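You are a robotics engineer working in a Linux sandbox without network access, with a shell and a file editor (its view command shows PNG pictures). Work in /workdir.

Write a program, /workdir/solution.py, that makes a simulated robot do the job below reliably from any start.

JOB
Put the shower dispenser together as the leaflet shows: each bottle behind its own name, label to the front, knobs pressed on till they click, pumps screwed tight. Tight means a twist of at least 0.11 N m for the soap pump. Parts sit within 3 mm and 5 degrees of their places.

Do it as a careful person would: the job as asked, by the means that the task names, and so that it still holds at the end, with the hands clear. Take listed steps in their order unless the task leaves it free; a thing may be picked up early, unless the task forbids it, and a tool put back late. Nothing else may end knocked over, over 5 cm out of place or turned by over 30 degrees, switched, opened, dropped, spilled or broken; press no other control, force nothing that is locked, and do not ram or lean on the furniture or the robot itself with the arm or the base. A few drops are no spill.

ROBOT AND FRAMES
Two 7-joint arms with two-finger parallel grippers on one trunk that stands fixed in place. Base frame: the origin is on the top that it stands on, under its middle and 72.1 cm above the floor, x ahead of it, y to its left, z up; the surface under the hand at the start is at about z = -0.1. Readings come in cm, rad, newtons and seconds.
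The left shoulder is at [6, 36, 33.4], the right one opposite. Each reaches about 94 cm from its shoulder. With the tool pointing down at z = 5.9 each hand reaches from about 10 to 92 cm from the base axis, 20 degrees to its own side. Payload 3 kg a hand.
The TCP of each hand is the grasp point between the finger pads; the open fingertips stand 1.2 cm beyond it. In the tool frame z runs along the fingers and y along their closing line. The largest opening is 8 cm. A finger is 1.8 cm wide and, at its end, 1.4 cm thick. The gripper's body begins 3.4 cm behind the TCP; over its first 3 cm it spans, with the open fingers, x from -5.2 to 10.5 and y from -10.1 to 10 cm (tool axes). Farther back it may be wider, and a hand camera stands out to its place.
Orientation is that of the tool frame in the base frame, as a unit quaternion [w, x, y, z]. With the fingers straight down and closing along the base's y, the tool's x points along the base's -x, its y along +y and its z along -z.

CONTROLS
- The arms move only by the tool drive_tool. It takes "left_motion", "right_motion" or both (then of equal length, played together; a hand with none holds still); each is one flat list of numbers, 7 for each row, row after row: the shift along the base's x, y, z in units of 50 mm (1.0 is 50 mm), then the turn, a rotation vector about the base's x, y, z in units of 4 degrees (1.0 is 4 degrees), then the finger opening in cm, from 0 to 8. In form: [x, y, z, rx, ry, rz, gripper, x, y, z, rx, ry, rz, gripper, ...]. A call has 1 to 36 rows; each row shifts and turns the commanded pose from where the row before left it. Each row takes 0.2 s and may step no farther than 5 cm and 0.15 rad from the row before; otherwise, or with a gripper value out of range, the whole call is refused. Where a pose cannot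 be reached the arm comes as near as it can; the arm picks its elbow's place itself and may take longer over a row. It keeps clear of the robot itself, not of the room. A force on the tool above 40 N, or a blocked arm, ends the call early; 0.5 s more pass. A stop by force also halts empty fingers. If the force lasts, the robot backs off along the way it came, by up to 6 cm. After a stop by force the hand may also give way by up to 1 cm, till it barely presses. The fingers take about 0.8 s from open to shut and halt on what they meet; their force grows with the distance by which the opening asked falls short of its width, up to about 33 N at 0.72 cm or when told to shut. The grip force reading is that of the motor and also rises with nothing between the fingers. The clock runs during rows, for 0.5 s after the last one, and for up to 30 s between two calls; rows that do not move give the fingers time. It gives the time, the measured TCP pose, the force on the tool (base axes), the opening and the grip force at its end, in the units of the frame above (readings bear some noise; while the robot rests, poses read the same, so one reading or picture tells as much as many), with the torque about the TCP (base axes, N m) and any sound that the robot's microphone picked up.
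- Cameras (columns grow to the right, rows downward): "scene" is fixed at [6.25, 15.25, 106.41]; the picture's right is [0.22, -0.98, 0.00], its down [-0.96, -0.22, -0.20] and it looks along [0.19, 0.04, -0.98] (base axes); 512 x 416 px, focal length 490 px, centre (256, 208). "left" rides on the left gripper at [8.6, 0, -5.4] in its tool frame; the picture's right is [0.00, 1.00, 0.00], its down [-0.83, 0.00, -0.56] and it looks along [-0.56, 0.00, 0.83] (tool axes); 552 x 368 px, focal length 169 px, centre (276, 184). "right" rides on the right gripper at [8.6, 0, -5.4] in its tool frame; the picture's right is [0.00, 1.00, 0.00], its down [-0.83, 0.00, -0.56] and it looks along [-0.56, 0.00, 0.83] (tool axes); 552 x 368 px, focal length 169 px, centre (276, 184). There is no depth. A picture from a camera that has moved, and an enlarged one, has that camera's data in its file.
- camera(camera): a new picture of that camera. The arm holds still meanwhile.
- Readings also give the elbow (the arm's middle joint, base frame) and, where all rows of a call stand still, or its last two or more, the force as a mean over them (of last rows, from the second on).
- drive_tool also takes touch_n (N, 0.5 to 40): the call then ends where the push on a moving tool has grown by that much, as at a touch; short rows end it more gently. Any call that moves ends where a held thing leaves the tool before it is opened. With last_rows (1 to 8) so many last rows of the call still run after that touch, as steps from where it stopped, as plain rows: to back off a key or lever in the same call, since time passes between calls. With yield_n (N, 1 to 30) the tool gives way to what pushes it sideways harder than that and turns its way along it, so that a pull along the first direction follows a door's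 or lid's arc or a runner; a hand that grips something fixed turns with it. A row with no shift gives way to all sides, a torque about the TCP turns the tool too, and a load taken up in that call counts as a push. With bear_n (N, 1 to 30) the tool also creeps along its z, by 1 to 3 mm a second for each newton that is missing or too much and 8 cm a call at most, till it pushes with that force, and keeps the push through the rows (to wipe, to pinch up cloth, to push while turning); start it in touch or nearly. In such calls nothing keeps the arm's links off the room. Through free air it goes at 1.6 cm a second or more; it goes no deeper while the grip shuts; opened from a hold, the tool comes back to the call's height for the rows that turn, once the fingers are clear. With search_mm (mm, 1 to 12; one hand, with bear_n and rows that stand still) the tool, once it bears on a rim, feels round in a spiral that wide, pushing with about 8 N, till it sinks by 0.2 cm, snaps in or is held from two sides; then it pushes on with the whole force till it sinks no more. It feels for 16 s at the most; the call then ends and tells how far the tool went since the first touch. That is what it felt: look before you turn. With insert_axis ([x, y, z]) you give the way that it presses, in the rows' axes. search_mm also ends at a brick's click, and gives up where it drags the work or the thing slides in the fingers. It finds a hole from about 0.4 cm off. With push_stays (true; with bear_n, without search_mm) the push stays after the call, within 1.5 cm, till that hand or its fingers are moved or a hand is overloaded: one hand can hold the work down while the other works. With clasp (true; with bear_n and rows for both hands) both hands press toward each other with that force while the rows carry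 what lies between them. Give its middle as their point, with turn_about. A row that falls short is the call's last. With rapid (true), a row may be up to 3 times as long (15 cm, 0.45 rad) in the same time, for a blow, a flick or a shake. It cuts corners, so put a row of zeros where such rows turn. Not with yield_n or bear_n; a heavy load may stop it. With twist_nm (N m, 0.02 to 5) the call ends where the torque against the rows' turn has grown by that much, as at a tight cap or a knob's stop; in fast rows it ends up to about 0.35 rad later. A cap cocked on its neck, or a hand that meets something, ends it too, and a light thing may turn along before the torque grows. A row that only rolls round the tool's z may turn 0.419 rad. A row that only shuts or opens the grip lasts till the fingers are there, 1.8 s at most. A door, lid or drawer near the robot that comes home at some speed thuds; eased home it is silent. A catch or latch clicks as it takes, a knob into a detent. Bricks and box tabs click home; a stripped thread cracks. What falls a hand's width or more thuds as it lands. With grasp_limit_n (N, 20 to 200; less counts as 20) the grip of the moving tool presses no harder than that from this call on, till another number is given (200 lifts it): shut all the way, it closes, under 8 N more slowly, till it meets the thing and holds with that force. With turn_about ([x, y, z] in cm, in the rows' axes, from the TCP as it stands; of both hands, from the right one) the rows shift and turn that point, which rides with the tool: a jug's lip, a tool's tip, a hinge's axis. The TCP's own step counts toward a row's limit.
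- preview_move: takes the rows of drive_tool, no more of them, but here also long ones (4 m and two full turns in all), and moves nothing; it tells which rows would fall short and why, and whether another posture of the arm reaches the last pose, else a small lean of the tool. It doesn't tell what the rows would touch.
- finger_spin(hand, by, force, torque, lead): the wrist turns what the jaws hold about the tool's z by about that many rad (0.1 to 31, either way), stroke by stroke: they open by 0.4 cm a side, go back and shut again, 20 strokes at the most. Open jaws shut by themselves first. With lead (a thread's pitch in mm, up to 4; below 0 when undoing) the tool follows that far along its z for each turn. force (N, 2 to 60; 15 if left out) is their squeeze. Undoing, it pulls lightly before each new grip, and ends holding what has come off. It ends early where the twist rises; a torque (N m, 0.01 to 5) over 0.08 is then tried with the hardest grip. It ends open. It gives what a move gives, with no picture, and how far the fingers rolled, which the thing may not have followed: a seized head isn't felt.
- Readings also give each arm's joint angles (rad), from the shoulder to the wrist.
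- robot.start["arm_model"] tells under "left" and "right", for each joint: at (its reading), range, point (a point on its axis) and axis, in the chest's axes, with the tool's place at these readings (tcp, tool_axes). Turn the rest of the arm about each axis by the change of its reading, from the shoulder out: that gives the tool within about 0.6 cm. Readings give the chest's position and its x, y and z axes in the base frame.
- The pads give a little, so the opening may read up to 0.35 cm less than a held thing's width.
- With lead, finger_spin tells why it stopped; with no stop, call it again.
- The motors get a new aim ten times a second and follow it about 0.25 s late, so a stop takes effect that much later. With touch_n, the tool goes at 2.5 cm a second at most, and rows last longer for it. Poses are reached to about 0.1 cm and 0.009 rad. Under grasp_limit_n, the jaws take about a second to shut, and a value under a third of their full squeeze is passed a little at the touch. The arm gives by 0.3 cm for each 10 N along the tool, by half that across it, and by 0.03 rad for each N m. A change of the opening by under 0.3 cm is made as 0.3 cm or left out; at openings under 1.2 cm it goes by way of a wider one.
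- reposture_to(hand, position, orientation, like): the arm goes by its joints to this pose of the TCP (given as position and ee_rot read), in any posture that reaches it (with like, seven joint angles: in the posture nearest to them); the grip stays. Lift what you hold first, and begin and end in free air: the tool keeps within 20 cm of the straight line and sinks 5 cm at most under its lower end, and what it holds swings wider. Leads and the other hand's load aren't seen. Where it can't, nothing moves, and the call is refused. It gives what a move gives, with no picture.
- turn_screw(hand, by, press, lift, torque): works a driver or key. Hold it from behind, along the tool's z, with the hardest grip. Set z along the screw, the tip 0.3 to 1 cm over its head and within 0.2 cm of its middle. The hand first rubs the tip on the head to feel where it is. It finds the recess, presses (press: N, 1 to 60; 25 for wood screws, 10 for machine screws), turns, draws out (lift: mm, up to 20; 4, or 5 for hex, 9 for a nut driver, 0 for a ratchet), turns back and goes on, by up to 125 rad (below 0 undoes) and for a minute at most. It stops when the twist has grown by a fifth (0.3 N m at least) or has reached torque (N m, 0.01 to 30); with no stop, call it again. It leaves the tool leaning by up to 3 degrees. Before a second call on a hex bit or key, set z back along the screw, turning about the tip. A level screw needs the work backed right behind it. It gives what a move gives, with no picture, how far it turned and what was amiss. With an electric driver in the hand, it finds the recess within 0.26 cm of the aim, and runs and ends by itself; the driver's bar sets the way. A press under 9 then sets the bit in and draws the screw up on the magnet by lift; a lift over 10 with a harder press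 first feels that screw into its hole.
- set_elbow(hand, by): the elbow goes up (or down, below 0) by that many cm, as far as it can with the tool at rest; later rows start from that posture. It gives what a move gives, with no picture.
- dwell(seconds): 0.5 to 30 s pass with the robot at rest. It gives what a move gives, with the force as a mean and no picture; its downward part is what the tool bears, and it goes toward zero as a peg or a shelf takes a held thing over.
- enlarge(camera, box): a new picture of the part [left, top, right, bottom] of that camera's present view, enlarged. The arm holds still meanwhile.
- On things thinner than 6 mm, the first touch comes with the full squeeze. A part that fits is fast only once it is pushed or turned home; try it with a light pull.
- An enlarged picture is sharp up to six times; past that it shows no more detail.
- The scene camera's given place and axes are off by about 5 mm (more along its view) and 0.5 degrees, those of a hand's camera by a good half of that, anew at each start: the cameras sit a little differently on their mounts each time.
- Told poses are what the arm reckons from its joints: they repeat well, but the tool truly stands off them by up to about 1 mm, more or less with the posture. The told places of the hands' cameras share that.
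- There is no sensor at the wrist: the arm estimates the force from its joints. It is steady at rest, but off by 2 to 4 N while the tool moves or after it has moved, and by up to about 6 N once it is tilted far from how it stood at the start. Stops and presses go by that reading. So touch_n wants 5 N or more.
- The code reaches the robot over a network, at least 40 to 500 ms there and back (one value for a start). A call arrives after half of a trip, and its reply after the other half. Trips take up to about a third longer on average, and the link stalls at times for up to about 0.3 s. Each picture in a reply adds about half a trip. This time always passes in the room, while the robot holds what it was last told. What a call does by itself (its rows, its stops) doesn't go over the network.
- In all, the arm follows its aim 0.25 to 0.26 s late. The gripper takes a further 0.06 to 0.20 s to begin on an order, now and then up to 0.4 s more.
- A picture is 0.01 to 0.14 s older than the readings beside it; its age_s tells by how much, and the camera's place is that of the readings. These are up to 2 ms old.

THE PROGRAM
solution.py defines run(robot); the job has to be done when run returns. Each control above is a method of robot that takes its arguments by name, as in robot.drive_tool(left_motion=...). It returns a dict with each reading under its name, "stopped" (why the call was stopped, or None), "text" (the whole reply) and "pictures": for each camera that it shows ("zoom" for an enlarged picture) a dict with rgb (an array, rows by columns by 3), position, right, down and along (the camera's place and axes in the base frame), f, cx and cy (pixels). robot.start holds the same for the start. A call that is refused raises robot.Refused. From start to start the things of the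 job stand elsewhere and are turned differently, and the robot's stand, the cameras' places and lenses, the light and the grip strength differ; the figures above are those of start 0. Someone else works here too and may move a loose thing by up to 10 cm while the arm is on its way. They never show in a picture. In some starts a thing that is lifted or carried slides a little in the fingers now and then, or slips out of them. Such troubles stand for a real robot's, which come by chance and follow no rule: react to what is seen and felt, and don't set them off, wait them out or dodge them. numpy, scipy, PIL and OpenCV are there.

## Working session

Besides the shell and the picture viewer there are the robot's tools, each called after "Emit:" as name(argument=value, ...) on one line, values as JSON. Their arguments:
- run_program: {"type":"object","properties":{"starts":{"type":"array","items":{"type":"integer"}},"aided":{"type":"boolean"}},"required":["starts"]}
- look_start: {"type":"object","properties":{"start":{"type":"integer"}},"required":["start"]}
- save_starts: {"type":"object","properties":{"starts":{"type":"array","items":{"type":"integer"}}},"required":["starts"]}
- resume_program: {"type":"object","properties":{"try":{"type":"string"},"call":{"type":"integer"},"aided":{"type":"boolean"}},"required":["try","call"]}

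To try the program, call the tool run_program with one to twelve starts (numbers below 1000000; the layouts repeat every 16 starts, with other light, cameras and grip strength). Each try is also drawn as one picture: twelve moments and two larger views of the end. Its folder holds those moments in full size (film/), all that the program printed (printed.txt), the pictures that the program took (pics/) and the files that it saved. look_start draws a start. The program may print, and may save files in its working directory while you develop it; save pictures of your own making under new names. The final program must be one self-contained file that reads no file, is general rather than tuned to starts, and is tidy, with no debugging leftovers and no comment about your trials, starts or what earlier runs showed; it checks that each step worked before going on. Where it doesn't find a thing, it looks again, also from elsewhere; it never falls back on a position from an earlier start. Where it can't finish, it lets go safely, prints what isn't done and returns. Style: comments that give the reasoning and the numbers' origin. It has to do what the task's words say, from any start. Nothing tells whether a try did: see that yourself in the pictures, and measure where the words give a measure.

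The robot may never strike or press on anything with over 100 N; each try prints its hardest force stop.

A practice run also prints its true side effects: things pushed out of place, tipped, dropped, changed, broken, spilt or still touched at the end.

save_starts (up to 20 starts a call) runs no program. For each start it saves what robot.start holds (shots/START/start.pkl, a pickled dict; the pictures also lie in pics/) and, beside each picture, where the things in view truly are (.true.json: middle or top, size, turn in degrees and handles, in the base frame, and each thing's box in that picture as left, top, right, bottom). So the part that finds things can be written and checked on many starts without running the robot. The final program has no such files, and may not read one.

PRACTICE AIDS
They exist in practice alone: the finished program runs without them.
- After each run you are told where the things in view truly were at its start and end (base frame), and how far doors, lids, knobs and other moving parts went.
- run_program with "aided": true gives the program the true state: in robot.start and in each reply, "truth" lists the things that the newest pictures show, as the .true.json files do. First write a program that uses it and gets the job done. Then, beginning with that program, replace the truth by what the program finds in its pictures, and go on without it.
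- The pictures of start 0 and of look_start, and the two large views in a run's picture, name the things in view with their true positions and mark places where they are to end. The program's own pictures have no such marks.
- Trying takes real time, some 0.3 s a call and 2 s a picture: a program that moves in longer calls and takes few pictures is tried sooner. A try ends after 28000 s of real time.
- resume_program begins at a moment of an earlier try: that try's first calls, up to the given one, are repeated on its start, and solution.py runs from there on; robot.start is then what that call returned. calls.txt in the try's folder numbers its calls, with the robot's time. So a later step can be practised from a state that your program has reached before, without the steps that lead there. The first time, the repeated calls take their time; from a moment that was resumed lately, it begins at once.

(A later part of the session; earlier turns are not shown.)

```bash
cd /workdir && cat src/75_survey.py
```

```text
# ---------------------------------------------------------------------------
# Keeping track of where things are
# ---------------------------------------------------------------------------

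def patch(half_wide, y, low, high):
    """Sample points on an upright face."""
    return np.array([(x, y, z) for x in np.linspace(-half_wide, half_wide, 9) for z in np.linspace(low, high, 5)])


class Survey:
    """Finds the kit on the table, and keeps the things' poses up to date."""

    FOUND = 0.3         # a search score that only the thing itself reaches
    CLEAR = 0.45        # ... and that it reaches only in its true pose
    SEEN = 0.5          # a rightly placed shape finds over 0.6 of its edges, a misplaced one under 0.4

    def __init__(self, kit, eyes):
        self.kit, self.eyes, self.body, self.room = kit, eyes, eyes.body, eyes.room
        self.first = [eyes.view(picture, camera) for camera, picture in eyes.robot.start["pictures"].items()]

    def begin(self):
        """Find the table, calibrate the cameras, and find all things. What stands tall comes first."""
        kit, room, eyes = self.kit, self.room, self.eyes
        room.table, room.width = find_table(self.first)
        views = self.overview()
        for hand in HANDS:
            eyes.find_fingers(hand, [view for view in self.first + views if view.camera == hand])
        room.table, room.width = find_table([view for view in self.first + views if view.camera != "scene"])
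        views += [view for view in self.first if view.camera == "scene"]
        dump('survey.pkl', [raw(v) for v in views]) #DEV
        self.find((kit.leaflet, kit.caddy), views)
        self.locate(kit.leaflet, kit.caddy)
        room.cruise = BOTTLE_HIGH
        views += self.calibrate()
        for part in kit.parts:
            part.lose()
        self.find((*kit.bottles, kit.bar, kit.dish, *kit.pumps), views)
        self.locate(*kit.bottles, kit.bar, kit.dish, *kit.pumps)
        self.find_rack(views)
        self.find(kit.knobs, views)
        self.locate(*kit.knobs)
        more = itertools.accumulate([view] for view in self.side_views(kit.caddy.corners()))
        if not kit.bottles[0].seats and not any(self.read_names(views) for views in more):
            raise Trouble("the names on the caddy could not be read")
        room.bar_rest = kit.bar.pose
        for t in kit.things: print(t.name, P(t.pose), getattr(t, 'facing', '')) #DEV

    def overview(self):
        """Pictures nearly straight down, from over four spots of the table."""
        room, eyes, views = self.room, self.eyes, []
        for hand, across in (("left", 30), ("right", -4), ("right", -32), ("left", 10)):
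            yaws = heading(room.table) + rad([-50, -25, 0, 25, 50])
            if eyes.stand_over(hand, apply(room.table, (-46, across, 0)), (44, 50), yaws, (0.3, 0.5), (0, 0.15)):
                views.append(eyes.wide(hand))
        return views

    def hands_for(self, spot):
        """An empty hand first, then the one with the spot nearer to the middle of its reach."""
        body = self.body
        return sorted(HANDS, key=lambda hand: (body.load[hand] is not None,
                                               abs(np.linalg.norm((spot - body.arms[hand].shoulder)[:2]) - 48)))

    def looks(self, thing):
        """Fresh pictures: of where the thing last was, then of the whole table, spot by spot."""
        eyes, room = self.eyes, self.room
        spots = [apply(room.table, (deep, across, 0)) for across in (0, -26, 26, -52, 52) for deep in (-52, -28)]
        if thing.last_pose is not None:
            last = apply(thing.last_pose, thing.shape.middle)
            spots = [last] + sorted(spots, key=lambda spot: np.linalg.norm(spot - last))
        for spot in spots:
            for hand in self.hands_for(spot):
                if eyes.stand_over(hand, spot, (30, 36, 44), heading(room.table) + rad(np.arange(-90, 91, 30)), (0.2, 0.45),
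                                   (0, 0.2)):
                    yield [eyes.wide(hand), eyes.wide("scene")]
                    break

    def locate(self, *things):
        """Go looking for those of the things whose place isn't known. That may show that others have moved too."""
        for reviewing in (True, False):
            for thing in things:
                if thing.pose is None:
                    self.seek(thing, reviewing)

    def seek(self, thing, reviewing):
        examined = []
        for count, views in enumerate(self.looks(thing)):
            for moved in self.review(views[0]) if reviewing else ():
                self.find([moved], views, self.CLEAR)
            if thing in self.kit.parts:
                score, guess = self.eyes.search(thing, views, thing.rests)
                print('seek', thing.name, round(score, 2), P(guess)) #DEV
                # On top of something it isn't found as a thing on the table, so its last place is examined too.
                guesses = [guess] * bool(score > 0.8 * self.FOUND) + [thing.last_pose] * (count == 0)
                for guess in guesses:
                    if thing.pose is None and guess is not None and all(apart(guess, other) > 3 for other in examined):
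                        examined.append(guess)
                        self.examine(thing, guess)
            else:
                self.find([thing], views)
            if thing.pose is not None:
                return
        raise Trouble(f"the {thing.name} is nowhere to be seen")

    def examine(self, part, guess):
        """Find out from three sides how a part lies that was dropped, pushed or moved."""
        eyes, views = self.eyes, []
        around = np.vstack([apply(guess, part.shape.corners)] * 2)
        around[len(around) // 2:, 2] = self.room.level
        for view in self.side_views(around, 3.0):
            views.append(view)
            if len(views) == 3:
                break
        dump(f'ex_{eyes.robot.n}.pkl', (self.kit.parts.index(part), guess, [raw(v) for v in views])); checkpoint(eyes, f'x{eyes.robot.n}') #DEV
        score, pose = eyes.search_freely(part, views, guess) if len(views) > 1 else (0, None)
        print('examined', part.name, round(score, 2), P(pose)) #DEV
        for v in views: show(v, [(part.shape, guess if pose is None else pose)], 'exam') #DEV
        if score > self.CLEAR:
            usual = shift(*pose[:2, 3], self.room.level) @ spin(z=heading(pose)) @ part.rests[0]
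            part.askew = np.abs(apply(usual, part.shape.corners) - apply(pose, part.shape.corners)).max() > 0.35
            part.fallen = tilt(pose) > 0.35 and part.shape in FALLEN_GRASPS
            self.note(part, pose if part.askew else usual, views)
            seat = self.kit.seat_under(part) if self.kit.caddy.pose is not None else None
            if seat is not None:
                self.kit.put(part, seat)
                part.done = part.shape not in (KNOB, PUMP)

    def review(self, view):
        """Check the loose things that this picture shows well. Returns those that are no longer there."""
        held = [load[0] for load in self.body.load.values() if load]
        gone = []
        for part in self.kit.parts:
            if part.pose is not None and part.seat is None and part not in held:
                score, share = likeness(view, part, part.pose, self.eyes.hidden(view, part))
                sight = view.pose[:3, 3] - part.middle
                if share > 0.7 and np.linalg.norm(sight) < min(40, 2.2 * sight[2]):
                    if score < 0.35: print('   review', part.name, round(score, 2), round(share, 2)) #DEV
                    if score < 0.25:
                        gone.append(part)
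        for part in gone:
            part.lose()
        return gone

    def find(self, things, views, enough=FOUND):
        """Look for things that stand in their usual way."""
        for thing in things:
            score, pose = self.eyes.search(self.kit.dispenser() if thing.shape is CADDY else thing, views)
            print('find', thing.name, round(score, 2), P(pose)) #DEV
            if score > enough:
                self.note(thing, pose, views)
                thing.askew = thing.fallen = False
            else:
                thing.lose()

    def confirm(self, part, view, roughly=False):
        """Measure the part anew, and raise Trouble unless it is about where it was taken to be."""
        planned, middle = part.pose, part.middle
        if roughly:
            score, share = likeness(view, part, planned, self.eyes.hidden(view, part))
            if share < 0.6 or score > 0.55 or part.askew:
                return
        if not part.askew:
            self.find([part], [view])
        if part.askew or part.pose is None:
            # Against other things its colour may not tell, but its edges still do.
            spread = (0.3, 0.3, 0.02, 0.02, 0.02, 0.1)
            pose, support = self.eyes.measure(part, planned, [view], spread, (0.5, 0.2, 0), frame(middle))
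            print('   confirm', P(pose), round(support, 2)) #DEV
            part.pose = pose if support > self.SEEN else None
        show(view, [(part.shape, planned if part.pose is None else part.pose)], 'pick') #DEV
        if part.pose is None or not part.has_stayed(planned, part.pose):
            part.last_pose = planned
            part.lose()
            raise Trouble(f"the {part.name} is not where it was")
        if roughly:
            part.pose = part.aligned(planned, part.pose)

    def note(self, thing, pose, views):
        """Take a newly found pose. Of those that look alike, keep the one nearest to the old."""
        stayed = thing.pose is not None and thing.has_stayed(thing.pose, pose)
        thing.pose = pose = thing.aligned(pose, thing.pose) if stayed else pose
        if thing.shape is CADDY:
            self.kit.move_caddy(pose)
        if thing.shape is BOTTLE:
            thing.clues *= stayed
            self.read_label(thing, views)

    def find_rack(self, views):
        """The rack is as brown as the table, so it is found from the pumps that stand in it."""
        kit = self.kit
        spots = np.array([pump.pose[:2, 3] for pump in kit.pumps])
        along = np.linalg.svd(spots - spots.mean(0))[2][0]
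        guess = shift(*spots.mean(0), self.room.level) @ spin(z=np.arctan2(along[1], along[0]))
        kit.rack.pose = self.eyes.measure(kit.rack, guess, views, (0.3, 0.3, 0, 0, 0, 0.03), (0.4, 0))[0]
        for pump in kit.pumps:
            pump.bearers = [kit.rack]

    def calibrate(self):
        """Both hand cameras see their own fingers, and the caddy from its front left and front right."""
        eyes, caddy, fingers, views, around = self.eyes, self.kit.caddy, [], [], []
        before = {hand: eyes.mount_error[hand].copy() for hand in HANDS}
        for hand in HANDS:
            front = heading(caddy.pose) + np.pi / 2
            for yaws, behind in (((-75, -55, -35), (0.1, 0.4, 0.7)), ((10, 30, 50), (0.6, 0.8))):
                if eyes.stand_over(hand, caddy.middle, (23, 27), front + rad(yaws), (-0.2, 0, 0.25), behind) \
                        or eyes.stand_over(hand, caddy.middle, (25, 32), front + 2 * rad(yaws)):
                    views.append(eyes.close(hand, caddy.corners(), 1.5))
                fingers += eyes.finger_views(hand)
            around.append(eyes.wide(hand))
        dump('cal.pkl', [[raw(v) for v in vs] for vs in (fingers, views, around)]) #DEV
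        support = eyes.calibrate(fingers, caddy, views) if views else 0
        print('cal', support, {h: np.round(e * [1, 1, 1, 57, 57, 57], 2) for h, e in eyes.mount_error.items()}, P(caddy.pose)) #DEV
        if support < self.SEEN:
            for hand in HANDS:
                eyes.mount_error[hand][:] = before[hand]
            caddy.lose()
            raise Trouble("the pictures of the caddy do not agree")
        self.room.level = caddy.pose[2, 3]
        self.read_names(views)
        return around

    def face_colour(self, thing, pose, points, colour, views):
        """How much a face that looks along -y has this colour, and how many pixels show it."""
        total = pixels = 0.0
        spots = apply(pose, points)
        for view in views:
            sight = view.pose[:3, 3] - spots.mean(0)
            slant = -unit(sight) @ pose[:3, 1]
            shown = view.shows(spots, self.room.placed([thing]))
            shown &= sample(view.robot.astype(np.uint8), view.project(spots)) == 0
            if slant > 0.2 and shown.mean() > 0.5 and view.camera != "scene":
                area = np.ptp(points, axis=0)[[0, 2]].prod() * slant * shown.mean() * view.f ** 2 / (sight @ sight)
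                total += area * sample(view.colours[colour], view.project(spots[shown])).mean()
                pixels += area
        return total / max(pixels, 1e-6), pixels

    def read_names(self, views):
        """Each name plate has the colour of its bottle."""
        caddy, bottles = self.kit.caddy, self.kit.bottles
        shares = np.array([[self.face_colour(caddy, caddy.pose @ shift(x), patch(2.7, -0.8, 2.9, 3.7), bottle.colour,
                                             views)[0] for x in (-PITCH, 0, PITCH)] for bottle in bottles])
        print('names', shares.round(2).tolist()) #DEV
        order = max(itertools.permutations(range(3)), key=lambda slots: shares[range(3), slots].sum())
        if np.sort(shares[range(3), order])[1] > 0.25:
            for bottle, slot in zip(bottles, order):
                bottle.seats = [shift((slot - 1) * PITCH, ROW_Y, FLOOR)]
        return bool(bottles[0].seats)

    def read_label(self, bottle, views):
        """Turn the bottle's pose so that -y is the side most likely to have the label."""
        sides = [bottle.pose @ spin(z=k * np.pi / 2) for k in range(4)]
        bare, pixels = np.array([self.face_colour(bottle, side, patch(1.5, -2.62, 5.3, 7.2), bottle.colour, views)
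                                 for side in sides]).T
        # A few pixels can mislead; some hundreds settle it.
        clues = (1 - 2 * bare) * np.minimum(pixels / 400, 1)
        clues = np.where(np.abs(clues) > 0.8 * np.abs(bottle.clues), clues, bottle.clues)
        print('   label', bottle.name, bare, pixels.round(), clues) #DEV
        front = int(np.argmax(clues + (0.1, 0, 0, 0)))
        bottle.pose, bottle.clues = sides[front], np.roll(clues, -front)

    def side_views(self, points, spare=2.0):
        """Oblique pictures of these points, going round from the robot's side; where it is cramped, from farther off."""
        middle, used = (points.min(0) + points.max(0)) / 2, []
        for heights, behind in (((23, 30), (0.45, 0.7)), ((28, 36, 46), (0.2, 0.5, 0.9))):
            for side in (0, 90, -90, 180, 45, -45):
                yaws = heading(self.room.table) + rad(side + np.array([0, 25, -25]))
                for hand in self.hands_for(middle):
                    if self.eyes.stand_over(hand, middle, heights, yaws, (-0.2, 0.1), behind, used):
                        self.body.set_opening(hand, 8)
                        view = self.eyes.close(hand, points, spare)
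                        used.append(view.pose)
                        yield view
                        break

    def find_label(self, bottle):
        """Go round the bottle until its front is known. In a corner that may fail; it is then moved into the open."""
        for view in () if bottle.facing else self.side_views(bottle.corners()):
            self.confirm(bottle, view)
            if bottle.facing:
                break

    def measure_caddy(self, hand, good_view=False):
        """A partial view tells the caddy's heading badly, so it keeps the old one unless it has plainly been moved."""
        caddy, eyes = self.kit.caddy, self.eyes
        views, riders = [eyes.close(hand, caddy.corners(), 1.0)], self.kit.seated()
        pose, support = eyes.measure(caddy, caddy.pose, views, (0.5, 0.5, 0.03, 0, 0, 0.05 if good_view else 0.001),
                                     (0.4, 0.15, 0), riders=riders)
        moved, better = eyes.measure(caddy, caddy.pose, views, (2, 2, 0.03, 0, 0, 0.2), (1.8, 0.9, 0.4, 0), riders=riders)
        print('   caddy', P(inverse(caddy.pose) @ pose), round(support, 2), P(inverse(caddy.pose) @ moved), round(better, 2)) #DEV
        if max(support, better) < self.SEEN:
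            for thing in (caddy, *riders):
                thing.lose()
            raise Trouble("the caddy is not where it was")
        self.kit.move_caddy(moved if better > support + 0.06 else pose)
        show(views[0], [(t.shape, t.pose) for t in [caddy, *self.kit.seated()]], 'caddy', self.room) #DEV

    def view_seated(self, part):
        """A close picture of a part in the caddy: best from the front, but a pump from the side, where its nozzle shows."""
        front = heading(self.kit.caddy.pose) + np.pi / 2
        best = ((55, 70, 85), (0.1, 0.3)) if part.shape is PUMP else ((5, 20, 40), (0.45, 0.65))
        signs = (-1) ** part.doubts if part.doubts else (1, -1)
        for sides, behind in (best, ((30, 50, 70, 100), (0, 0.25, 0.5))):
            for hand in sorted(HANDS, key=lambda hand: apart(self.body.tool(hand), part.pose)):
                if self.eyes.stand_over(hand, part.middle, (25, 30), front + rad(np.outer(signs, sides).ravel()),
                                        (-0.1, 0.2), behind):
                    self.body.set_opening(hand, 8)
                    self.measure_caddy(hand, good_view=True)
                    return self.eyes.close(hand, part.corners()[part.corners()[:, 2] > part.pose[2, 3] - 1], 1.5)
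        raise NoWay(f"no hand can get a view of the {part.name}")

    def nozzle_lag(self, pump, view):
        """How far a seated pump has stayed behind the turn that the fingers gave it."""
        body = [(Shape(PUMP.solids[:3]), pump.pose)]
        hidden = view.robot | covered(view, body + [(PUMP, other.pose) for other in self.kit.pumps
                                                    if other.seat is not None and other is not pump])
        nozzle = Thing("nozzle", NOZZLE, "dark", [])
        sighting = Sighting(view, NOZZLE, lambda x: inverse(view.pose) @ pump.pose @ spin(z=x[0]), body)
        # The nozzle meets a finger at 47 degrees, so it cannot lag much more than that.
        angles = rad(np.arange(-16, 65, 2))
        scores = [sighting.support([angle]) + np.prod(likeness(view, nozzle, pump.pose @ spin(z=angle), hidden))
                  for angle in angles]
        print('   nozzle', np.round(scores, 1)[::2]) #DEV
        return fit([sighting], [1.0], (0.2, 0), angles[[np.argmax(scores)]])[0]

    def is_in_seat(self, part, view):
        """Whether the picture shows the part where it should be, within the 3 mm and 5 degrees allowed.

        One picture tells height and lean badly, so a pose that differs in those has to fit clearly better."""
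        yaw = 0.1 if part.period else 0
        pose, support = self.eyes.measure(part, part.pose, [view], (0.3, 0.3, 0.02, 0, 0, yaw), (0.3, 0.1, 0))
        raised, better = self.eyes.measure(part, part.pose, [view], (0.5, 0.5, 0.5, 0.05, 0.05, yaw), (0.8, 0.3, 0))
        print('   seat', part.name, P(inverse(part.pose) @ pose), round(support, 2), P(inverse(part.pose) @ raised), round(better, 2)) #DEV
        if better > support + 0.13:
            pose, support = raised, better
        show(view, [(part.shape, pose)], 'seat') #DEV
        if part.shape is BOTTLE:
            self.read_label(part, [view])
        return support > 0.35 and apart(pose, part.pose) < 0.3 and angle_between(pose, part.pose) < rad(5)
```

```bash
cd /workdir && grep -n "^27[5-9] \|^28[0-9] \|^29[0-9] \|^30[0-3] " runs/032_start4/trace.txt | cut -c1-420
```

```text
313:275 432.3 reposture_to {'hand': 'right', 'position': [55.32, -61.99, 34.9], 'like': [-1.71, 0.42, 1.22, 1.82, 0.14, 1.39, -0.65]} -> [55.32, -61.96, 34.91] F [0.0, -0.2, 0.2] M [-0.07, 0.0, 0.07] w 7.99 0.1 
314:276 435.5 reposture_to {'hand': 'right', 'position': [25.0, -54.27, 21.8], 'like': [-0.82, -0.31, -0.29, 2.74, 0.42, 1.36, -1.51]} -> [25.01, -54.28, 21.78] F [1.3, 0.2, 0.2] M [0.07, 0.14, 0.24] w 7.99 0.0 
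315:277 None preview_move {'right_motion': ([-0.01, 0.01, 0.02, -0.12, -0.3, 0.01], 24, 8.0)} -> None F None M None w None None every row is in reach
316:278 437.1 drive_tool {'right_motion': ([0.0, 0.0, 0.0, 0.0, 0.0, 0.0], 1, 3.3)} -> [25.03, -54.28, 21.77] F [1.2, 0.1, 0.2] M [0.09, 0.13, 0.24] w 3.28 0.0 
317:279 438.2 dwell {'seconds': 0.5} -> [25.03, -54.28, 21.77] F [1.4, 0.1, 0.2] M [0.09, 0.15, 0.23] w 3.28 0.1 
318:280 None camera {'camera': 'right'} -> None F None M None w None None 
319:281 446.4 drive_tool {'right_motion': ([6.22, 6.81, -16.04, -22.52, 10.83, -20.93], 8, 3.3), 'touch_n': 12.0} -> [31.26, -47.47, 5.74] F [-0.3, -0.4, 0.1] M [0.16, -0.1, 0.04] w 3.28 0.0 
320:282 447.9 drive_tool {'right_motion': ([-1.4, 0.29, -1.72, -17.98, 10.99, -2.3], 4, 3.3), 'touch_n': 12.0} -> [29.82, -47.22, 3.95] F [-0.2, 0.6, 0.3] M [0.04, 0.08, 0.14] w 3.28 0.1 
321:283 449.0 dwell {'seconds': 0.5} -> [29.86, -47.22, 3.99] F [-0.6, 0.3, 0.7] M [0.03, 0.05, 0.14] w 3.28 0.3 
322:284 None enlarge {'camera': 'right', 'box': [204, 169, 349, 266]} -> None F None M None w None None 
323:285 450.4 drive_tool {'right_motion': ([-0.06, 0.07, 0.0, 0.11, -0.01, 0.16], 3, 3.3)} -> [29.82, -47.1, 3.95] F [-0.7, 0.3, 0.3] M [0.01, 0.01, 0.11] w 3.28 0.1 
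324:286 452.2 drive_tool {'right_motion': ([-0.02, -0.05, -2.31, 0.1, -0.13, 0.16], 5, 3.3), 'touch_n': 7.0} -> [29.75, -47.16, 1.68] F [0.3, 1.3, 0.3] M [-0.23, 0.09, 0.11] w 3.28 0.0 
325:287 454.0 drive_tool {'right_motion': ([0.0, 0.0, 0.0, 0.0, 0.0, 0.0], 4, 0.0), 'grasp_limit_n': 200.0} -> [29.76, -47.18, 1.68] F [0.3, 0.2, 0.9] M [-0.12, 0.07, 0.11] w 1.76 41.9 
326:288 455.5 drive_tool {'right_motion': ([0.0, 0.0, 2.27, 0.0, 0.0, 0.0], 3, 0.0), 'touch_n': 12.0} -> [29.76, -47.12, 3.97] F [-0.1, 1.1, -0.7] M [-0.16, -0.13, -0.15] w 1.76 42.4 
327:289 457.2 drive_tool {'right_motion': ([1.5, -0.35, 1.77, 17.92, -10.61, 2.05], 4, 0.0)} -> [31.34, -47.55, 5.79] F [1.5, 0.1, -0.1] M [-0.05, 0.4, 0.06] w 1.76 42.1 
328:290 458.6 drive_tool {'right_motion': ([-6.31, -6.73, 15.98, 22.39, -10.85, 21.11], 8, 2.96)} -> [29.33, -49.58, 10.66] F [-0.6, 1.0, -0.1] M [-0.02, 0.08, -0.21] w 1.76 42.1 right hand out of reach, approached as far as the arm can: row 3 (row 3: joint 5, 6, 7 at its end (1 is at the shoulder); short by 1.3 cm and 0.035 rad)
329:291 460.2 dwell {'seconds': 1} -> [29.33, -49.58, 10.66] F [-0.5, 0.9, -0.1] M [-0.02, 0.08, -0.21] w 1.76 42.0 
330:292 461.4 drive_tool {'right_motion': ([0.0, 0.0, 0.0, 0.0, 0.0, 0.0], 3, 0.0)} -> [29.33, -49.58, 10.66] F [-0.6, 1.0, -0.1] M [-0.02, 0.09, -0.21] w 1.76 41.9 
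331:293 462.5 dwell {'seconds': 0.5} -> [29.33, -49.58, 10.66] F [-0.6, 0.9, 0.0] M [-0.05, 0.07, -0.22] w 1.76 42.0 
332:294 None enlarge {'camera': 'right', 'box': [215, 206, 338, 288]} -> None F None M None w None None 
333:295 464.9 reposture_to {'hand': 'right', 'position': [56.74, -60.66, 16.73], 'like': [-1.39, 0.74, 1.11, 1.9, 2.4, -0.48, -3.55]} -> [35.46, -54.3, 10.73] F [-9.6, -0.8, 1.2] M [0.2, 0.62, -0.12] w 1.76 42.3 stopped (right hand): the force on the tool passed its limit at 60 N (the readings are from after the stop); the commanded pose is now the measured one
334:296 467.2 reposture_to {'hand': 'right', 'position': [49.77, -58.69, 24.77], 'like': [-1.86, 0.49, 1.61, 2.26, 2.18, -0.48, -3.55]} -> [37.3, -55.93, 12.51] F [0.5, -0.7, 0.5] M [0.08, -0.1, 0.09] w 1.76 42.2 stopped (right hand): the force on the tool passed its limit at 109 N (the readings are from after the stop); the commanded pose is now the measured one
335:297 470.2 reposture_to {'hand': 'right', 'position': [45.33, -27.05, 20.76], 'like': [-1.17, 0.19, 1.5, 2.35, 2.76, -0.48, -3.02]} -> [38.36, -54.48, 13.51] F [-4.3, -4.5, -2.3] M [-0.14, 0.03, -0.14] w 1.76 42.1 stopped (right hand): the force on the tool passed its limit at 70 N (the readings are from after the stop); the commanded pose is now the measured one
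336:298 473.7 reposture_to {'hand': 'right', 'position': [49.73, -22.06, 17.87], 'like': [-0.3, 0.29, 0.71, 2.16, 2.76, -0.48, -2.91]} -> [38.32, -54.44, 13.55] F [-3.5, -3.2, 0.7] M [-0.13, 0.21, -0.12] w 1.76 41.9 stopped (right hand): the force on the tool passed its limit at 48 N (the readings are from after the stop); the commanded pose is now the measured one
337:299 476.0 reposture_to {'hand': 'right', 'position': [45.11, -23.39, 23.85], 'like': [-1.44, 0.27, 1.84, 2.35, 2.76, -0.48, -3.13]} -> [38.31, -54.38, 13.5] F [-1.4, -2.3, -1.5] M [-0.07, 0.36, 0.0] w 1.76 41.9 stopped (right hand): the force on the tool passed its limit at 57 N (the readings are from after the stop); the commanded pose is now the measured one
338:300 479.9 reposture_to {'hand': 'right', 'position': [58.42, -29.2, 25.07], 'like': [-0.72, 0.3, 0.98, 2.01, 2.68, -0.48, -3.55]} -> [38.36, -54.5, 13.53] F [-3.0, -1.6, -0.3] M [-0.01, 0.07, 0.06] w 1.76 42.2 stopped (right hand): the force on the tool passed its limit at 48 N (the readings are from after the stop); the commanded pose is now the measured one
339:301 486.9 reposture_to {'hand': 'left', 'position': [38.01, 36.0, 48.0], 'like': [-0.0, -0.75, -0.0, 2.37, -0.0, 1.53, 0.0]} -> [37.99, 36.0, 48.0] F [-1.8, 1.5, 1.4] M [-0.12, -0.23, 0.19] w 8.01 0.1 
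340:302 489.9 reposture_to {'hand': 'right', 'position': [33.45, -78.42, 23.99], 'like': [-2.26, 0.45, 1.51, 2.25, 2.09, -0.48, -3.55]} -> [33.48, -78.44, 23.97] F [1.2, 1.2, -0.5] M [-0.04, 0.31, -0.1] w 1.76 41.9 
344:303 491.8 reposture_to {'hand': 'right', 'position': [45.62, -72.71, 21.57], 'like': [-1.78, 0.28, 1.23, 2.35, 1.66, -0.19, -3.13]} -> [45.62, -72.63, 21.48] F [0.8, -0.8, -0.8] M [-0.01, 0.1, -0.05] w 1.76 42.1 
```

```bash
cd /workdir && cat src/40_arm.py src/45_room.py src/70_eyes.py
```

```text
# ---------------------------------------------------------------------------
# Arm kinematics
# ---------------------------------------------------------------------------

class Arm:
    """The joint chain given in the start's arm model. All methods take many postures at once."""

    def __init__(self, start, hand):
        model = start["arm_model"][hand]
        chest = frame(start["chest position"], np.array(start["chest axes"], float).T)
        self.at = np.array(model["at"])
        self.low, self.high = np.array(model["range"]).T
        self.points = apply(chest, model["point"])
        self.axes = unit(np.array(model["axis"]) @ chest[:3, :3].T)
        self.tool = chest @ frame(model["tcp"], Rotation.from_matrix(np.array(model["tool_axes"]).T).as_matrix())
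        self.shoulder = self.points[0]
        self.roll_sign = np.sign(self.axes[6] @ self.tool[:3, 2])
        self.cross = np.array([np.cross(np.eye(3), axis) for axis in self.axes])
        self.ball_links = ARM_BALLS[:, 0].astype(int)
        upright = self.chain(np.zeros(7))[0]
        self.ball_centres = np.array([apply(inverse(upright[link]), self.shoulder + ball[1:4])
                                      for link, ball in zip(self.ball_links, ARM_BALLS)])

    def chain(self, joints):
        """How each link has moved from the model's posture: (postures, 7, 4, 4)."""
        angles = (np.atleast_2d(joints) - self.at)[..., None, None]
        turns = np.eye(3) + np.sin(angles) * self.cross + (1 - np.cos(angles)) * (self.cross @ self.cross)
        links = np.zeros(turns.shape[:2] + (4, 4))
        links[..., :3, :3], links[..., 3, 3] = turns, 1
        links[..., :3, 3] = self.points - (turns @ self.points[..., None])[..., 0]
        for k in range(1, 7):
            links[:, k] = links[:, k - 1] @ links[:, k]
        return links

    def tool_pose(self, joints):
        return self.chain(joints)[:, 6] @ self.tool

    def balls(self, joints):
        links = self.chain(joints)[:, self.ball_links]
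        return (links[..., :3, :3] @ self.ball_centres[..., None])[..., 0] + links[..., :3, 3], ARM_BALLS[:, 4]

    def joint_lines(self, links):
        turns = links[..., :3, :3]
        return (turns @ self.points[..., None])[..., 0] + links[..., :3, 3], (turns @ self.axes[..., None])[..., 0]

    def solve(self, goals, seeds, rounds=40, spare=0.04):
        """Damped least squares from each seed: the postures, and which of them reach their goal."""
        joints = np.array(seeds, float)
        goals = np.broadcast_to(goals, (len(joints), 4, 4))
        todo = np.arange(len(joints))
        for _ in range(rounds):
            links = self.chain(joints[todo])
            tool = links[:, 6] @ self.tool
            # A radian counts as much as 20 cm.
            error = np.hstack([(goals[todo, :3, 3] - tool[:, :3, 3]) / 20,
                               turn_vector(goals[todo, :3, :3] @ tool[:, :3, :3].transpose(0, 2, 1))])
            size = np.linalg.norm(error, axis=1)
            points, axes = self.joint_lines(links)
            slopes = np.concatenate([np.cross(axes, tool[:, None, :3, 3] - points) / 20, axes], 2)
            free = np.ones((len(todo), 7, 1))
            for _ in range(2):      # the second pass leaves out the joints that ran into a limit
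                used = slopes * free
                damping = (0.0005 + 0.03 * np.minimum(size, 1))[:, None, None] * np.eye(6)
                step = (used @ np.linalg.solve(used.transpose(0, 2, 1) @ used + damping, error[..., None]))[..., 0]
                aim = joints[todo] + step / np.maximum(1, np.abs(step).max(1, keepdims=True) / 0.5)
                free[((aim < self.low + spare) & (joints[todo] < self.low + spare + 0.01))
                     | ((aim > self.high - spare) & (joints[todo] > self.high - spare - 0.01))] = 0
            going = size > 5e-4
            todo = todo[going]
            joints[todo] = np.clip(aim[going], self.low + spare, self.high - spare)
            if not len(todo):
                break
        return joints, ~np.isin(np.arange(len(joints)), todo)

    def seeds(self, goal, extra, random):
        """First guesses: elbow up and swung by various amounts, and for hard places some random ones."""
        out = goal[:3, 3] - 20 * goal[:3, 2] - self.shoulder
        bearing = np.arctan2(out[1], out[0]) * self.axes[0, 2]
        lean, bend = (np.interp(np.hypot(*out[:2]), (25, 80), ends) for ends in ((-0.7, 0.9), (2.9, 1.1)))
        seeds = [(bearing + swing, lean, -swing, bend, 0, 1.1, 0) for swing in (0, 0.6, -0.6, 1.3, -1.3)]
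        seeds += [(bearing + 0.3 * side, 0.3, 0, 2.8, 2 * side, 0.1, 0) for side in (1, -1) if extra]
        seeds = np.vstack([seeds, random.uniform((bearing - 2, -1.5, -2.5, bend, -2.7, -0.3, 0),
                                                 (bearing + 2, 1.5, 2.5, bend, 2.7, 2, 0), (extra, 7))])
        across = goal[:3, 0] @ self.tool_pose(seeds)[:, :3, :2]
        middle = (self.low[6] + self.high[6]) / 2
        seeds[:, 6] = middle + wrap(self.roll_sign * np.arctan2(across[:, 1], across[:, 0]) - middle)
        return np.clip(seeds, self.low + 0.1, self.high - 0.1)

    def awkwardness(self, joints):
        """A cost that grows near the joints' limits, near full stretch and with a twisted arm."""
        spare = np.minimum(joints - self.low, self.high - joints)
        return (25 * np.sum(np.maximum(0.3 - spare, 0) ** 2, -1) + 8 * np.maximum(1.2 - joints[..., 3], 0) ** 2
                + 0.25 * joints[..., 2] ** 2 + 0.5 * joints[..., 4] ** 2)


# ---------------------------------------------------------------------------
# What is in the way
# ---------------------------------------------------------------------------

# Balls (link, x, y, z, radius) that cover an arm of this make, from its shoulder, all joints at zero.
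ARM_BALLS = np.array([
    (0, 0, -7.5, 0, 6), (0, 0, -2, 0, 6.5), (1, 0, 2, 0, 6.5), (1, 0, 7.5, 0, 6), (1, 0, 3, 7, 6.5),
    (1, 0, 0, 13, 6.2), (1, 0, 0, 18, 6), (2, 0, 0, 22, 6), (2, 3, 2, 27, 6), (2, 8.2, 6, 31.6, 5.6),
    (2, 8.2, 2, 31.6, 5.8), (3, 8.2, -2, 31.6, 5.8), (3, 8.2, -6, 31.6, 5.6), (3, 2, -1, 37, 6),
    (3, 0, 0, 42, 6), (4, 0, 0, 48, 6), (4, 0, 4.5, 52, 5), (4, 0, 8, 57, 3.6), (4, 0, 9, 62, 3.6),
    (4, 0, 8, 70, 5.4), (4, 0, 3, 70, 5.4), (5, 0, -1, 70, 5.4), (5, -8.8, 0, 65.5, 5.2),
    (5, -8.8, 0, 71, 4.9), (6, -8.8, 0, 75.8, 4.6)])
# The same for the hand (x, y, z, radius in the tool frame): the body's underside, its bulk, the plug on
# its back, the camera with its strut, and the wrist's rim with its side grip and cable.
HAND_BALLS = np.array(
    [(x, y, -4.7, 1.3) for x in (-1, 1) for y in np.linspace(-8.9, 8.9, 11)]
    + [(0, y, z, 2.4) for y in np.linspace(-7.9, 7.9, 7) for z in (-6.5, -8.9)]
    + [(-4.1, y, z, 1.2) for y in (-0.8, 0.8) for z in (-5.3, -6.4, -7.5)]
    + [(9.3, y, -6.3, 1.7) for y in (-0.5, 0.5)] + [(6.6, 0, -7.7, 1.3), (4, 0, -9, 1.4)]
    + [(3 * np.cos(a), 3 * np.sin(a), -12.2, 1.6) for a in rad(np.arange(0, 360, 36))]
    + [(x, -6.8, -12.7, 2.1) for x in (-1.7, 1.7)] + [(0, 8.5, -11.5, 2)])
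HAND_HULL = np.array([(0, y, -7, 4.5) for y in (-6.5, 0, 6.5)] + [(8, 0, -6.5, 3.5), (0, -5, -12, 4.5)]
                     + [(0, y, -1.5, 3.5) for y in (-3, 3)])
FINGER_BALLS = np.array([(x, y, z, 0.45) for x in (-0.62, 0.62) for y in (0.45, 0.95) for z in (0.75, 0)]
                        + [(x, y, z, 0.7) for x in (-0.45, 0.45) for y, z in ((1.3, -1), (1.9, -1.9), (2.1, -2.9))])
# The robot's own fixed parts: the arms' feet and first links, and the scene camera's foot and boom.
FOOT = Shape([rounded(11.4, 9.5, 7, [(0, 0), (0, 5)]) - (4.1, 0, 0),
              rounded(10, 7.2, 7, [(0, 0), (0, 14)]) - (3.3, 0, 0), lathe([(6.2, 0), (6.2, 37)])], 9)
PLATE = Shape([box(-17, 9.5, -10.5, 10.5, -0.5, 0)], 30)
STAND = Shape([lathe([(6, 0), (6, 6)]), box(-12, 5, -3.5, 3.5, 0, 12.5)], 9)
BOOM = Shape([lathe([(2.6, 0), (2.6, 100)])], 50)
BOOM_POSE = shift(-0.8, 0, 8) @ spin(y=rad(-12))


class Blocks:
    """Shapes as round-cornered blocks, for measuring distances."""

    def __init__(self, placed):
        rows = []
        for shape, pose in placed:
            for solid in shape.solids:
                middle, half = (solid.max(0) + solid.min(0)) / 2, np.ptp(solid, axis=0) / 2
                radius = (half[:2].sum() - np.abs(solid - middle)[:, :2].sum(1).max()) / (2 - np.sqrt(2))
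                rows.append((inverse(pose @ frame(middle)), half, min(radius, *half[:2]), apply(pose, solid)))
        self.rows = [(back, half, radius, spots.min(0), spots.max(0)) for back, half, radius, spots in rows]

    def gap(self, centres, radii, far=6.0):
        """For each posture (first axis) the least gap between its balls and the blocks, up to far."""
        gaps = np.full(centres.shape[:2], far)
        reach = np.broadcast_to(radii, gaps.shape)
        x, y, z = np.ascontiguousarray(centres.transpose(2, 0, 1))
        wide = reach + far
        for back, half, radius, low, high in self.rows:
            near = (z - wide < high[2]) & (y - wide < high[1]) & (y + wide > low[1]) \
                & (x - wide < high[0]) & (x + wide > low[0])
            if near.any():
                out = np.abs(apply(back, centres[near])) - half + (radius, radius, 0)
                side = np.hypot(*np.maximum(out[:, :2], 0).T) + np.minimum(out[:, :2].max(1), 0) - radius
                distance = np.hypot(np.maximum(side, 0), np.maximum(out[:, 2], 0)) \
                    + np.minimum(np.maximum(side, out[:, 2]), 0)
                gaps[near] = np.minimum(gaps[near], distance - reach[near])
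        return gaps.min(1)


def carried(poses, balls):
    """Centres and radii of balls that ride on each of the poses."""
    return balls[:, :3] @ poses[:, :3, :3].transpose(0, 2, 1) + poses[:, None, :3, 3], balls[:, 3]


def finger_balls(opening):
    one = FINGER_BALLS + (0, opening / 2, 0, 0)
    return np.vstack([one, one * (1, -1, 1, 1)])


def ball_gap(one, other):
    distances = np.linalg.norm(one[0][:, :, None] - other[0][:, None], axis=3)
    return (distances - one[1][:, None] - other[1]).min((1, 2))


class Room:
    """The table, the walls at three of its edges, and the things on it."""

    def __init__(self, things):
        self.things = things
        self.level = 0.0            # the top's height
        self.cruise = 28.0          # travel stays above this: anything might stand lower down, unseen or moved
        self.table, self.width = None, None
        self.bar_rest = None        # where the bar first lay: its wooden rest stays there

    def wall_gap(self, centres, radii):
        local = apply(inverse(self.table), centres)
        return (np.minimum(-local[..., 0], self.width / 2 - np.abs(local[..., 1])) - radii).min(-1)

    def is_over_table(self, point, inset=0.0):
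        x, y, _ = apply(inverse(self.table), point)
        return inset < -x < TABLE_DEEP - inset and abs(y) < self.width / 2 - inset

    def placed(self, but=()):
        names = [thing.name for thing in but]
        return [(thing.shape, thing.pose) for thing in self.things if thing.pose is not None and thing.name not in names]

    def blocks(self, but=(), extra=()):
        # The leaflet leans back; an upright block round it would claim the air above it.
        return Blocks([(LEAFLET_BERTH, pose @ LEAFLET_LEAN) if shape is LEAFLET else (shape, pose)
                       for shape, pose in [*self.placed(but), *extra]])


# ---------------------------------------------------------------------------
# Looking
# ---------------------------------------------------------------------------

MOUNT_SPREAD = [0.4] * 3 + [0.006] * 3      # how far a hand camera sits off its given place (cm, rad)
POSTURE_SPREAD = [0.03] * 3 + [0.0007] * 3  # how far the told pose errs from one posture to the next


class Eyes:
    """Takes pictures, calibrates the hand cameras, and finds and measures things."""

    def __init__(self, body):
        self.body, self.room, self.robot = body, body.room, body.robot
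        self.mount_error = {camera: np.zeros(6) for camera in (*HANDS, "scene")}

    def view(self, picture, camera):
        body = self.body
        view = View(picture, camera, self.mount_error[camera], body.opening(camera) if camera in HANDS else None)
        view.colours = Colours(view.rgb)
        # A hand camera sees its own hand from so near that balls are no use for that.
        balls = [body.arms[hand].balls(body.joints(hand)) if hand == camera else body.balls(hand) for hand in HANDS]
        view.robot = robot_pixels(view, body.fixed, (np.vstack([centres[0] for centres, _ in balls]),
                                                     np.hstack([radii for _, radii in balls])))
        return view

    def wide(self, camera):
        self.body.settle()
        return self.view(self.robot.camera(camera=camera)["pictures"][camera], camera)

    def close(self, hand, points, spare=1.0):
        """An enlarged picture from the hand's camera that takes in these points, and spare cm round them."""
        self.body.settle()
        start = self.robot.start["pictures"][hand]
        size = np.array(start["rgb"].shape[1::-1])
        seen = apply(inverse(self.body.tool(hand) @ MOUNT @ nudge(self.mount_error[hand])), points)
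        depth = np.maximum(seen[:, 2:], 2)
        low, high = (np.clip(end((seen[:, :2] + side * spare) / depth * start["f"], 0) + size / 2, 0, size)
                     for end, side in ((np.min, -1), (np.max, 1)))
        extent = np.ceil(size * np.clip(np.max((high - low) / size), 1 / 6, 1))     # sharp up to six times
        corner = np.clip(np.round((low + high - extent) / 2), 0, size - extent)
        reply = self.robot.enlarge(camera=hand, box=[int(v) for v in (*corner, *(corner + extent))])
        return self.view(reply["pictures"]["zoom"], hand)

    def stand_over(self, hand, spot, heights, yaws, pitches=(0.0, 0.3), behind=(0.0, 0.35), used=()):
        """Bring the hand's camera over a spot, or a share of its height behind it, but not to a used place.

        False if it can't."""
        poses = []
        for height, yaw, pitch, back in itertools.product(heights, yaws, pitches, behind):
            eye = shift(*spot[:2], self.room.level + height) @ spin(z=yaw) @ shift(x=-back * height)
            if all(apart(eye, earlier) > 0.4 * height for earlier in used):
                poses.append(frame(eye[:3, 3]) @ pointing_down(yaw, pitch) @ frame(-MOUNT[:3, 3]))
        body = self.body
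        poses, blocks = np.reshape(poses, (-1, 4, 4)), body.surroundings()
        poses = poses[body.travel_slack(poses, body.travel_balls(hand), blocks) > 0]
        costs, joints = body.follow(hand, poses[:, None], blocks)
        for k in np.argsort(costs)[:3]:
            if np.isfinite(costs[k]):
                try:
                    body.travel(hand, joints[k, 0])
                    return True
                except NoWay:
                    continue
        return False

    # -- calibration ------------------------------------------------------------

    def find_fingers(self, hand, views):
        """A first calibration: shift the camera until the fingers' edges lie on those that all views share."""
        view = views[0]
        slopes = [np.dstack([cv2.Sobel(v.smooth(0.8), -1, *order) for order in ((1, 0), (0, 1))]) for v in views]
        shared = np.mean([np.tanh(2 * np.linalg.norm(slope, axis=2)) for slope in slopes], 0)
        dark = np.mean([v.colours["dark"] for v in views], 0)
        edges, pads = [], []
        for shape, pose in view.fingers():
            to_camera = inverse(view.told) @ pose
            edges.append(apply(to_camera, shape.points[shape.edges_from(inverse(to_camera)[:3, 3])[::3]]))
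            pad = shape.solids[0]
            pads.append(apply(to_camera, pad.mean(0) + 0.7 * (pad - pad.mean(0))))
        trials = np.array(list(itertools.product(np.arange(-1.2, 1.21, 0.1), repeat=3)))
        score = sum(sample(image, view.pixels(np.vstack(points) - trials[:, None])).mean(1)
                    for image, points in ((shared, edges), (0.5 * dark, pads)))
        self.mount_error[hand][:3] = trials[score.argmax()]

    def finger_views(self, hand):
        pad = apply(shift(y=self.body.opening(hand) / 2), FINGER.solids[0])
        return [self.close(hand, apply(self.body.tool(hand), pad * (1, side, 1)), 1.2) for side in (1, -1)]

    def calibrate(self, finger_views, thing, views):
        """Fit both cameras' mounts, and the table's height, to the fingers and to one thing seen from all round."""
        def camera(view, x, posture=0):
            first = 6 * HANDS.index(view.camera)
            return inverse(view.told @ nudge(x[first:first + 6] + posture))

        sightings = [Sighting(view, shape, lambda x, v=view, p=pose: camera(v, x) @ p, weight=0.3)
                     for view in finger_views for shape, pose in view.fingers()]
        sightings += [Sighting(view, thing.shape, screens=self.room.placed([thing]),
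                               locate=lambda x, v=view, k=18 + 6 * k: camera(v, x, x[k:k + 6]) @ thing.pose @ nudge(x[12:18]))
                      for k, view in enumerate(views)]
        spread = 2 * MOUNT_SPREAD + [2, 2, 1, 0.001, 0.001, 0.2] + len(views) * POSTURE_SPREAD
        x = np.zeros(len(spread))
        x[:12] = np.hstack([self.mount_error[hand] for hand in HANDS])
        x = fit(sightings[:-len(views)], spread[:12] + [0] * (len(x) - 12), (0.25, 0.1), x)
        x = fit(sightings[-len(views):], [0] * 12 + spread[12:18] + [0] * (len(x) - 18), (1.6, 0.8, 0.4), x)
        x = fit(sightings, spread, (0.2, 0, 0), x)
        for k, hand in enumerate(HANDS):
            self.mount_error[hand][:] = x[6 * k:6 * k + 6]
        support = [sighting.support(x) for sighting in sightings[-len(views):]]
        thing.pose = thing.pose @ nudge(x[12:18])
        return min(support)

    # -- finding and measuring ----------------------------------------------------

    def judge(self, thing, pose, views, hidden):
        """Mean likeness over the views that show that place; one glimpse of it counts for little."""
        scores, shares = np.array([likeness(view, thing, pose, mask) for view, mask in zip(views, hidden)]).T
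        return float(scores @ shares ** 2 / (np.sum(shares ** 2) + 0.15))

    def hidden(self, view, thing):
        return view.robot | covered(view, self.room.placed([thing, *thing.bearers]))

    def misleading(self, view, thing):
        """The pixels that show walls or floor, or the dark plates under the arms."""
        half = self.room.width / 2 - 1.5
        top = Shape([box(2 - TABLE_DEEP, -1.5, -half, half, -1, 0)], 99)
        plates = [(PLATE, pose) for shape, pose in self.body.fixed if shape is FOOT and thing.colour == "dark"]
        return covered(view, plates) | ~covered(view, [(top, self.room.table)])

    def search(self, thing, views, rests=None):
        """The best (score, pose) for the thing in these pictures, leaving out what known things explain."""
        hidden = [self.hidden(view, thing) | self.misleading(view, thing) for view in views]
        headings = heading(self.room.table) + rad(np.arange(-130, -49, 4)) if thing.shape is LEAFLET else None
        found = []
        for rest in rests or thing.rests[:1]:
            for view, mask in zip(views, hidden):
                for _, pose in distinct(thing, search_view(view, thing, rest, self.room.level, mask, headings), 4):
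                    found.append((self.judge(thing, pose, views, hidden), pose))
        # Most likely it is still where it was. That counts most for the dish, which looks the same a rib further on.
        trials = [(1.0, pose, (1.5, 0.7, 0)) for _, pose in distinct(thing, found, 5)]
        trials += [(1.12 if thing.shape is DISH else 1.03, thing.pose, (0.6, 0.2, 0))] * (thing.pose is not None)
        best = (0.0, None)
        for favour, pose, reaches in trials:
            pose, support = self.measure(thing, pose, views, reaches=reaches)
            score = favour * self.judge(thing, pose, views, hidden) * (0.6 + 0.5 * support)
            best = max(best, (score, pose), key=lambda entry: entry[0])
        return best

    def search_freely(self, thing, views, guess):
        """(score, pose) of a thing near the guess that may lie any way, also on or against others."""
        alike = [(other.shape, other.pose) for other in self.room.things if other is not thing and other.pose is not None
                 and (other.colour in (thing.colour, "print") or (other.shape is BOTTLE and thing.colour == "pale"))]
        hidden = [view.robot | self.misleading(view, thing) | covered(view, alike)
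                  | (covered(view, self.room.placed([thing])) & (view.colours[thing.colour] < 0.4)) for view in views]
        found = search_space(views, hidden, thing, apply(guess, thing.shape.middle), self.room.level, self.room.blocks([thing]))
        trials = [guess] + [pose for _, pose in distinct(thing, found, 8)]
        # Colour alone hardly tells top from bottom.
        over = frame(thing.shape.middle) @ spin(x=np.pi) @ frame(-thing.shape.middle)
        trials += [pose @ over for pose in trials[:3]]
        best = (0.0, None)
        for pose in trials:
            if thing.shape is not BAR or tilt(pose) < np.pi / 2:
                pose, support = self.measure_freely(thing, pose, views)
                score = support * np.sqrt(max(self.judge(thing, pose, views, hidden), 0))
                print('      trial', P(pose), round(support, 2), round(score, 2)) #DEV
                best = max(best, (score, pose), key=lambda entry: entry[0])
        return best

    def measure_freely(self, thing, pose, views):
        spread = (1, 1, 1, 0.3, 0.3, 0.3 if thing.period else 0)
        reaches = np.array([1.2, 0.6, 0.3, 0.1, 0]) * min(1, thing.shape.radius / 4)
        return self.measure(thing, pose, views, spread, reaches, pose @ frame(thing.shape.middle), slack=0.03)

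    def measure(self, thing, pose, views, spread=(2, 2, 0.02, 0, 0, 0.3), reaches=(0.8, 0.3, 0), axes=None, riders=(),
                slack=0.0):
        """Refine a pose on the pictures' edges: (pose, share of edges found).

        spread is in the frame axes. riders are things that sit on this one and move with it.
        slack is how far each picture's camera may be off to the side."""
        axes = frame(pose[:3, 3]) if axes is None else axes

        def locate(k, place):
            return lambda x: shift(*x[6 + 2 * k:8 + 2 * k]) @ inverse(views[k].pose) @ axes @ nudge(x[:6]) @ inverse(axes) @ place

        sightings = [Sighting(view, member.shape, locate(k, place), self.room.placed([member]),
                              0.05 if view.camera == "scene" else 1.0)
                     for member, place in [(thing, pose), *((rider, rider.pose) for rider in riders)]
                     for k, view in enumerate(views)]
        x = fit(sightings, [*spread, *[slack] * 2 * len(views)], reaches)
        support = [sighting.support(x) for sighting in sightings]
        counts = [len(sighting.points) * sighting.weight + 1e-6 for sighting in sightings]
        return axes @ nudge(x[:6]) @ inverse(axes) @ pose, float(np.average(support, weights=counts))
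```

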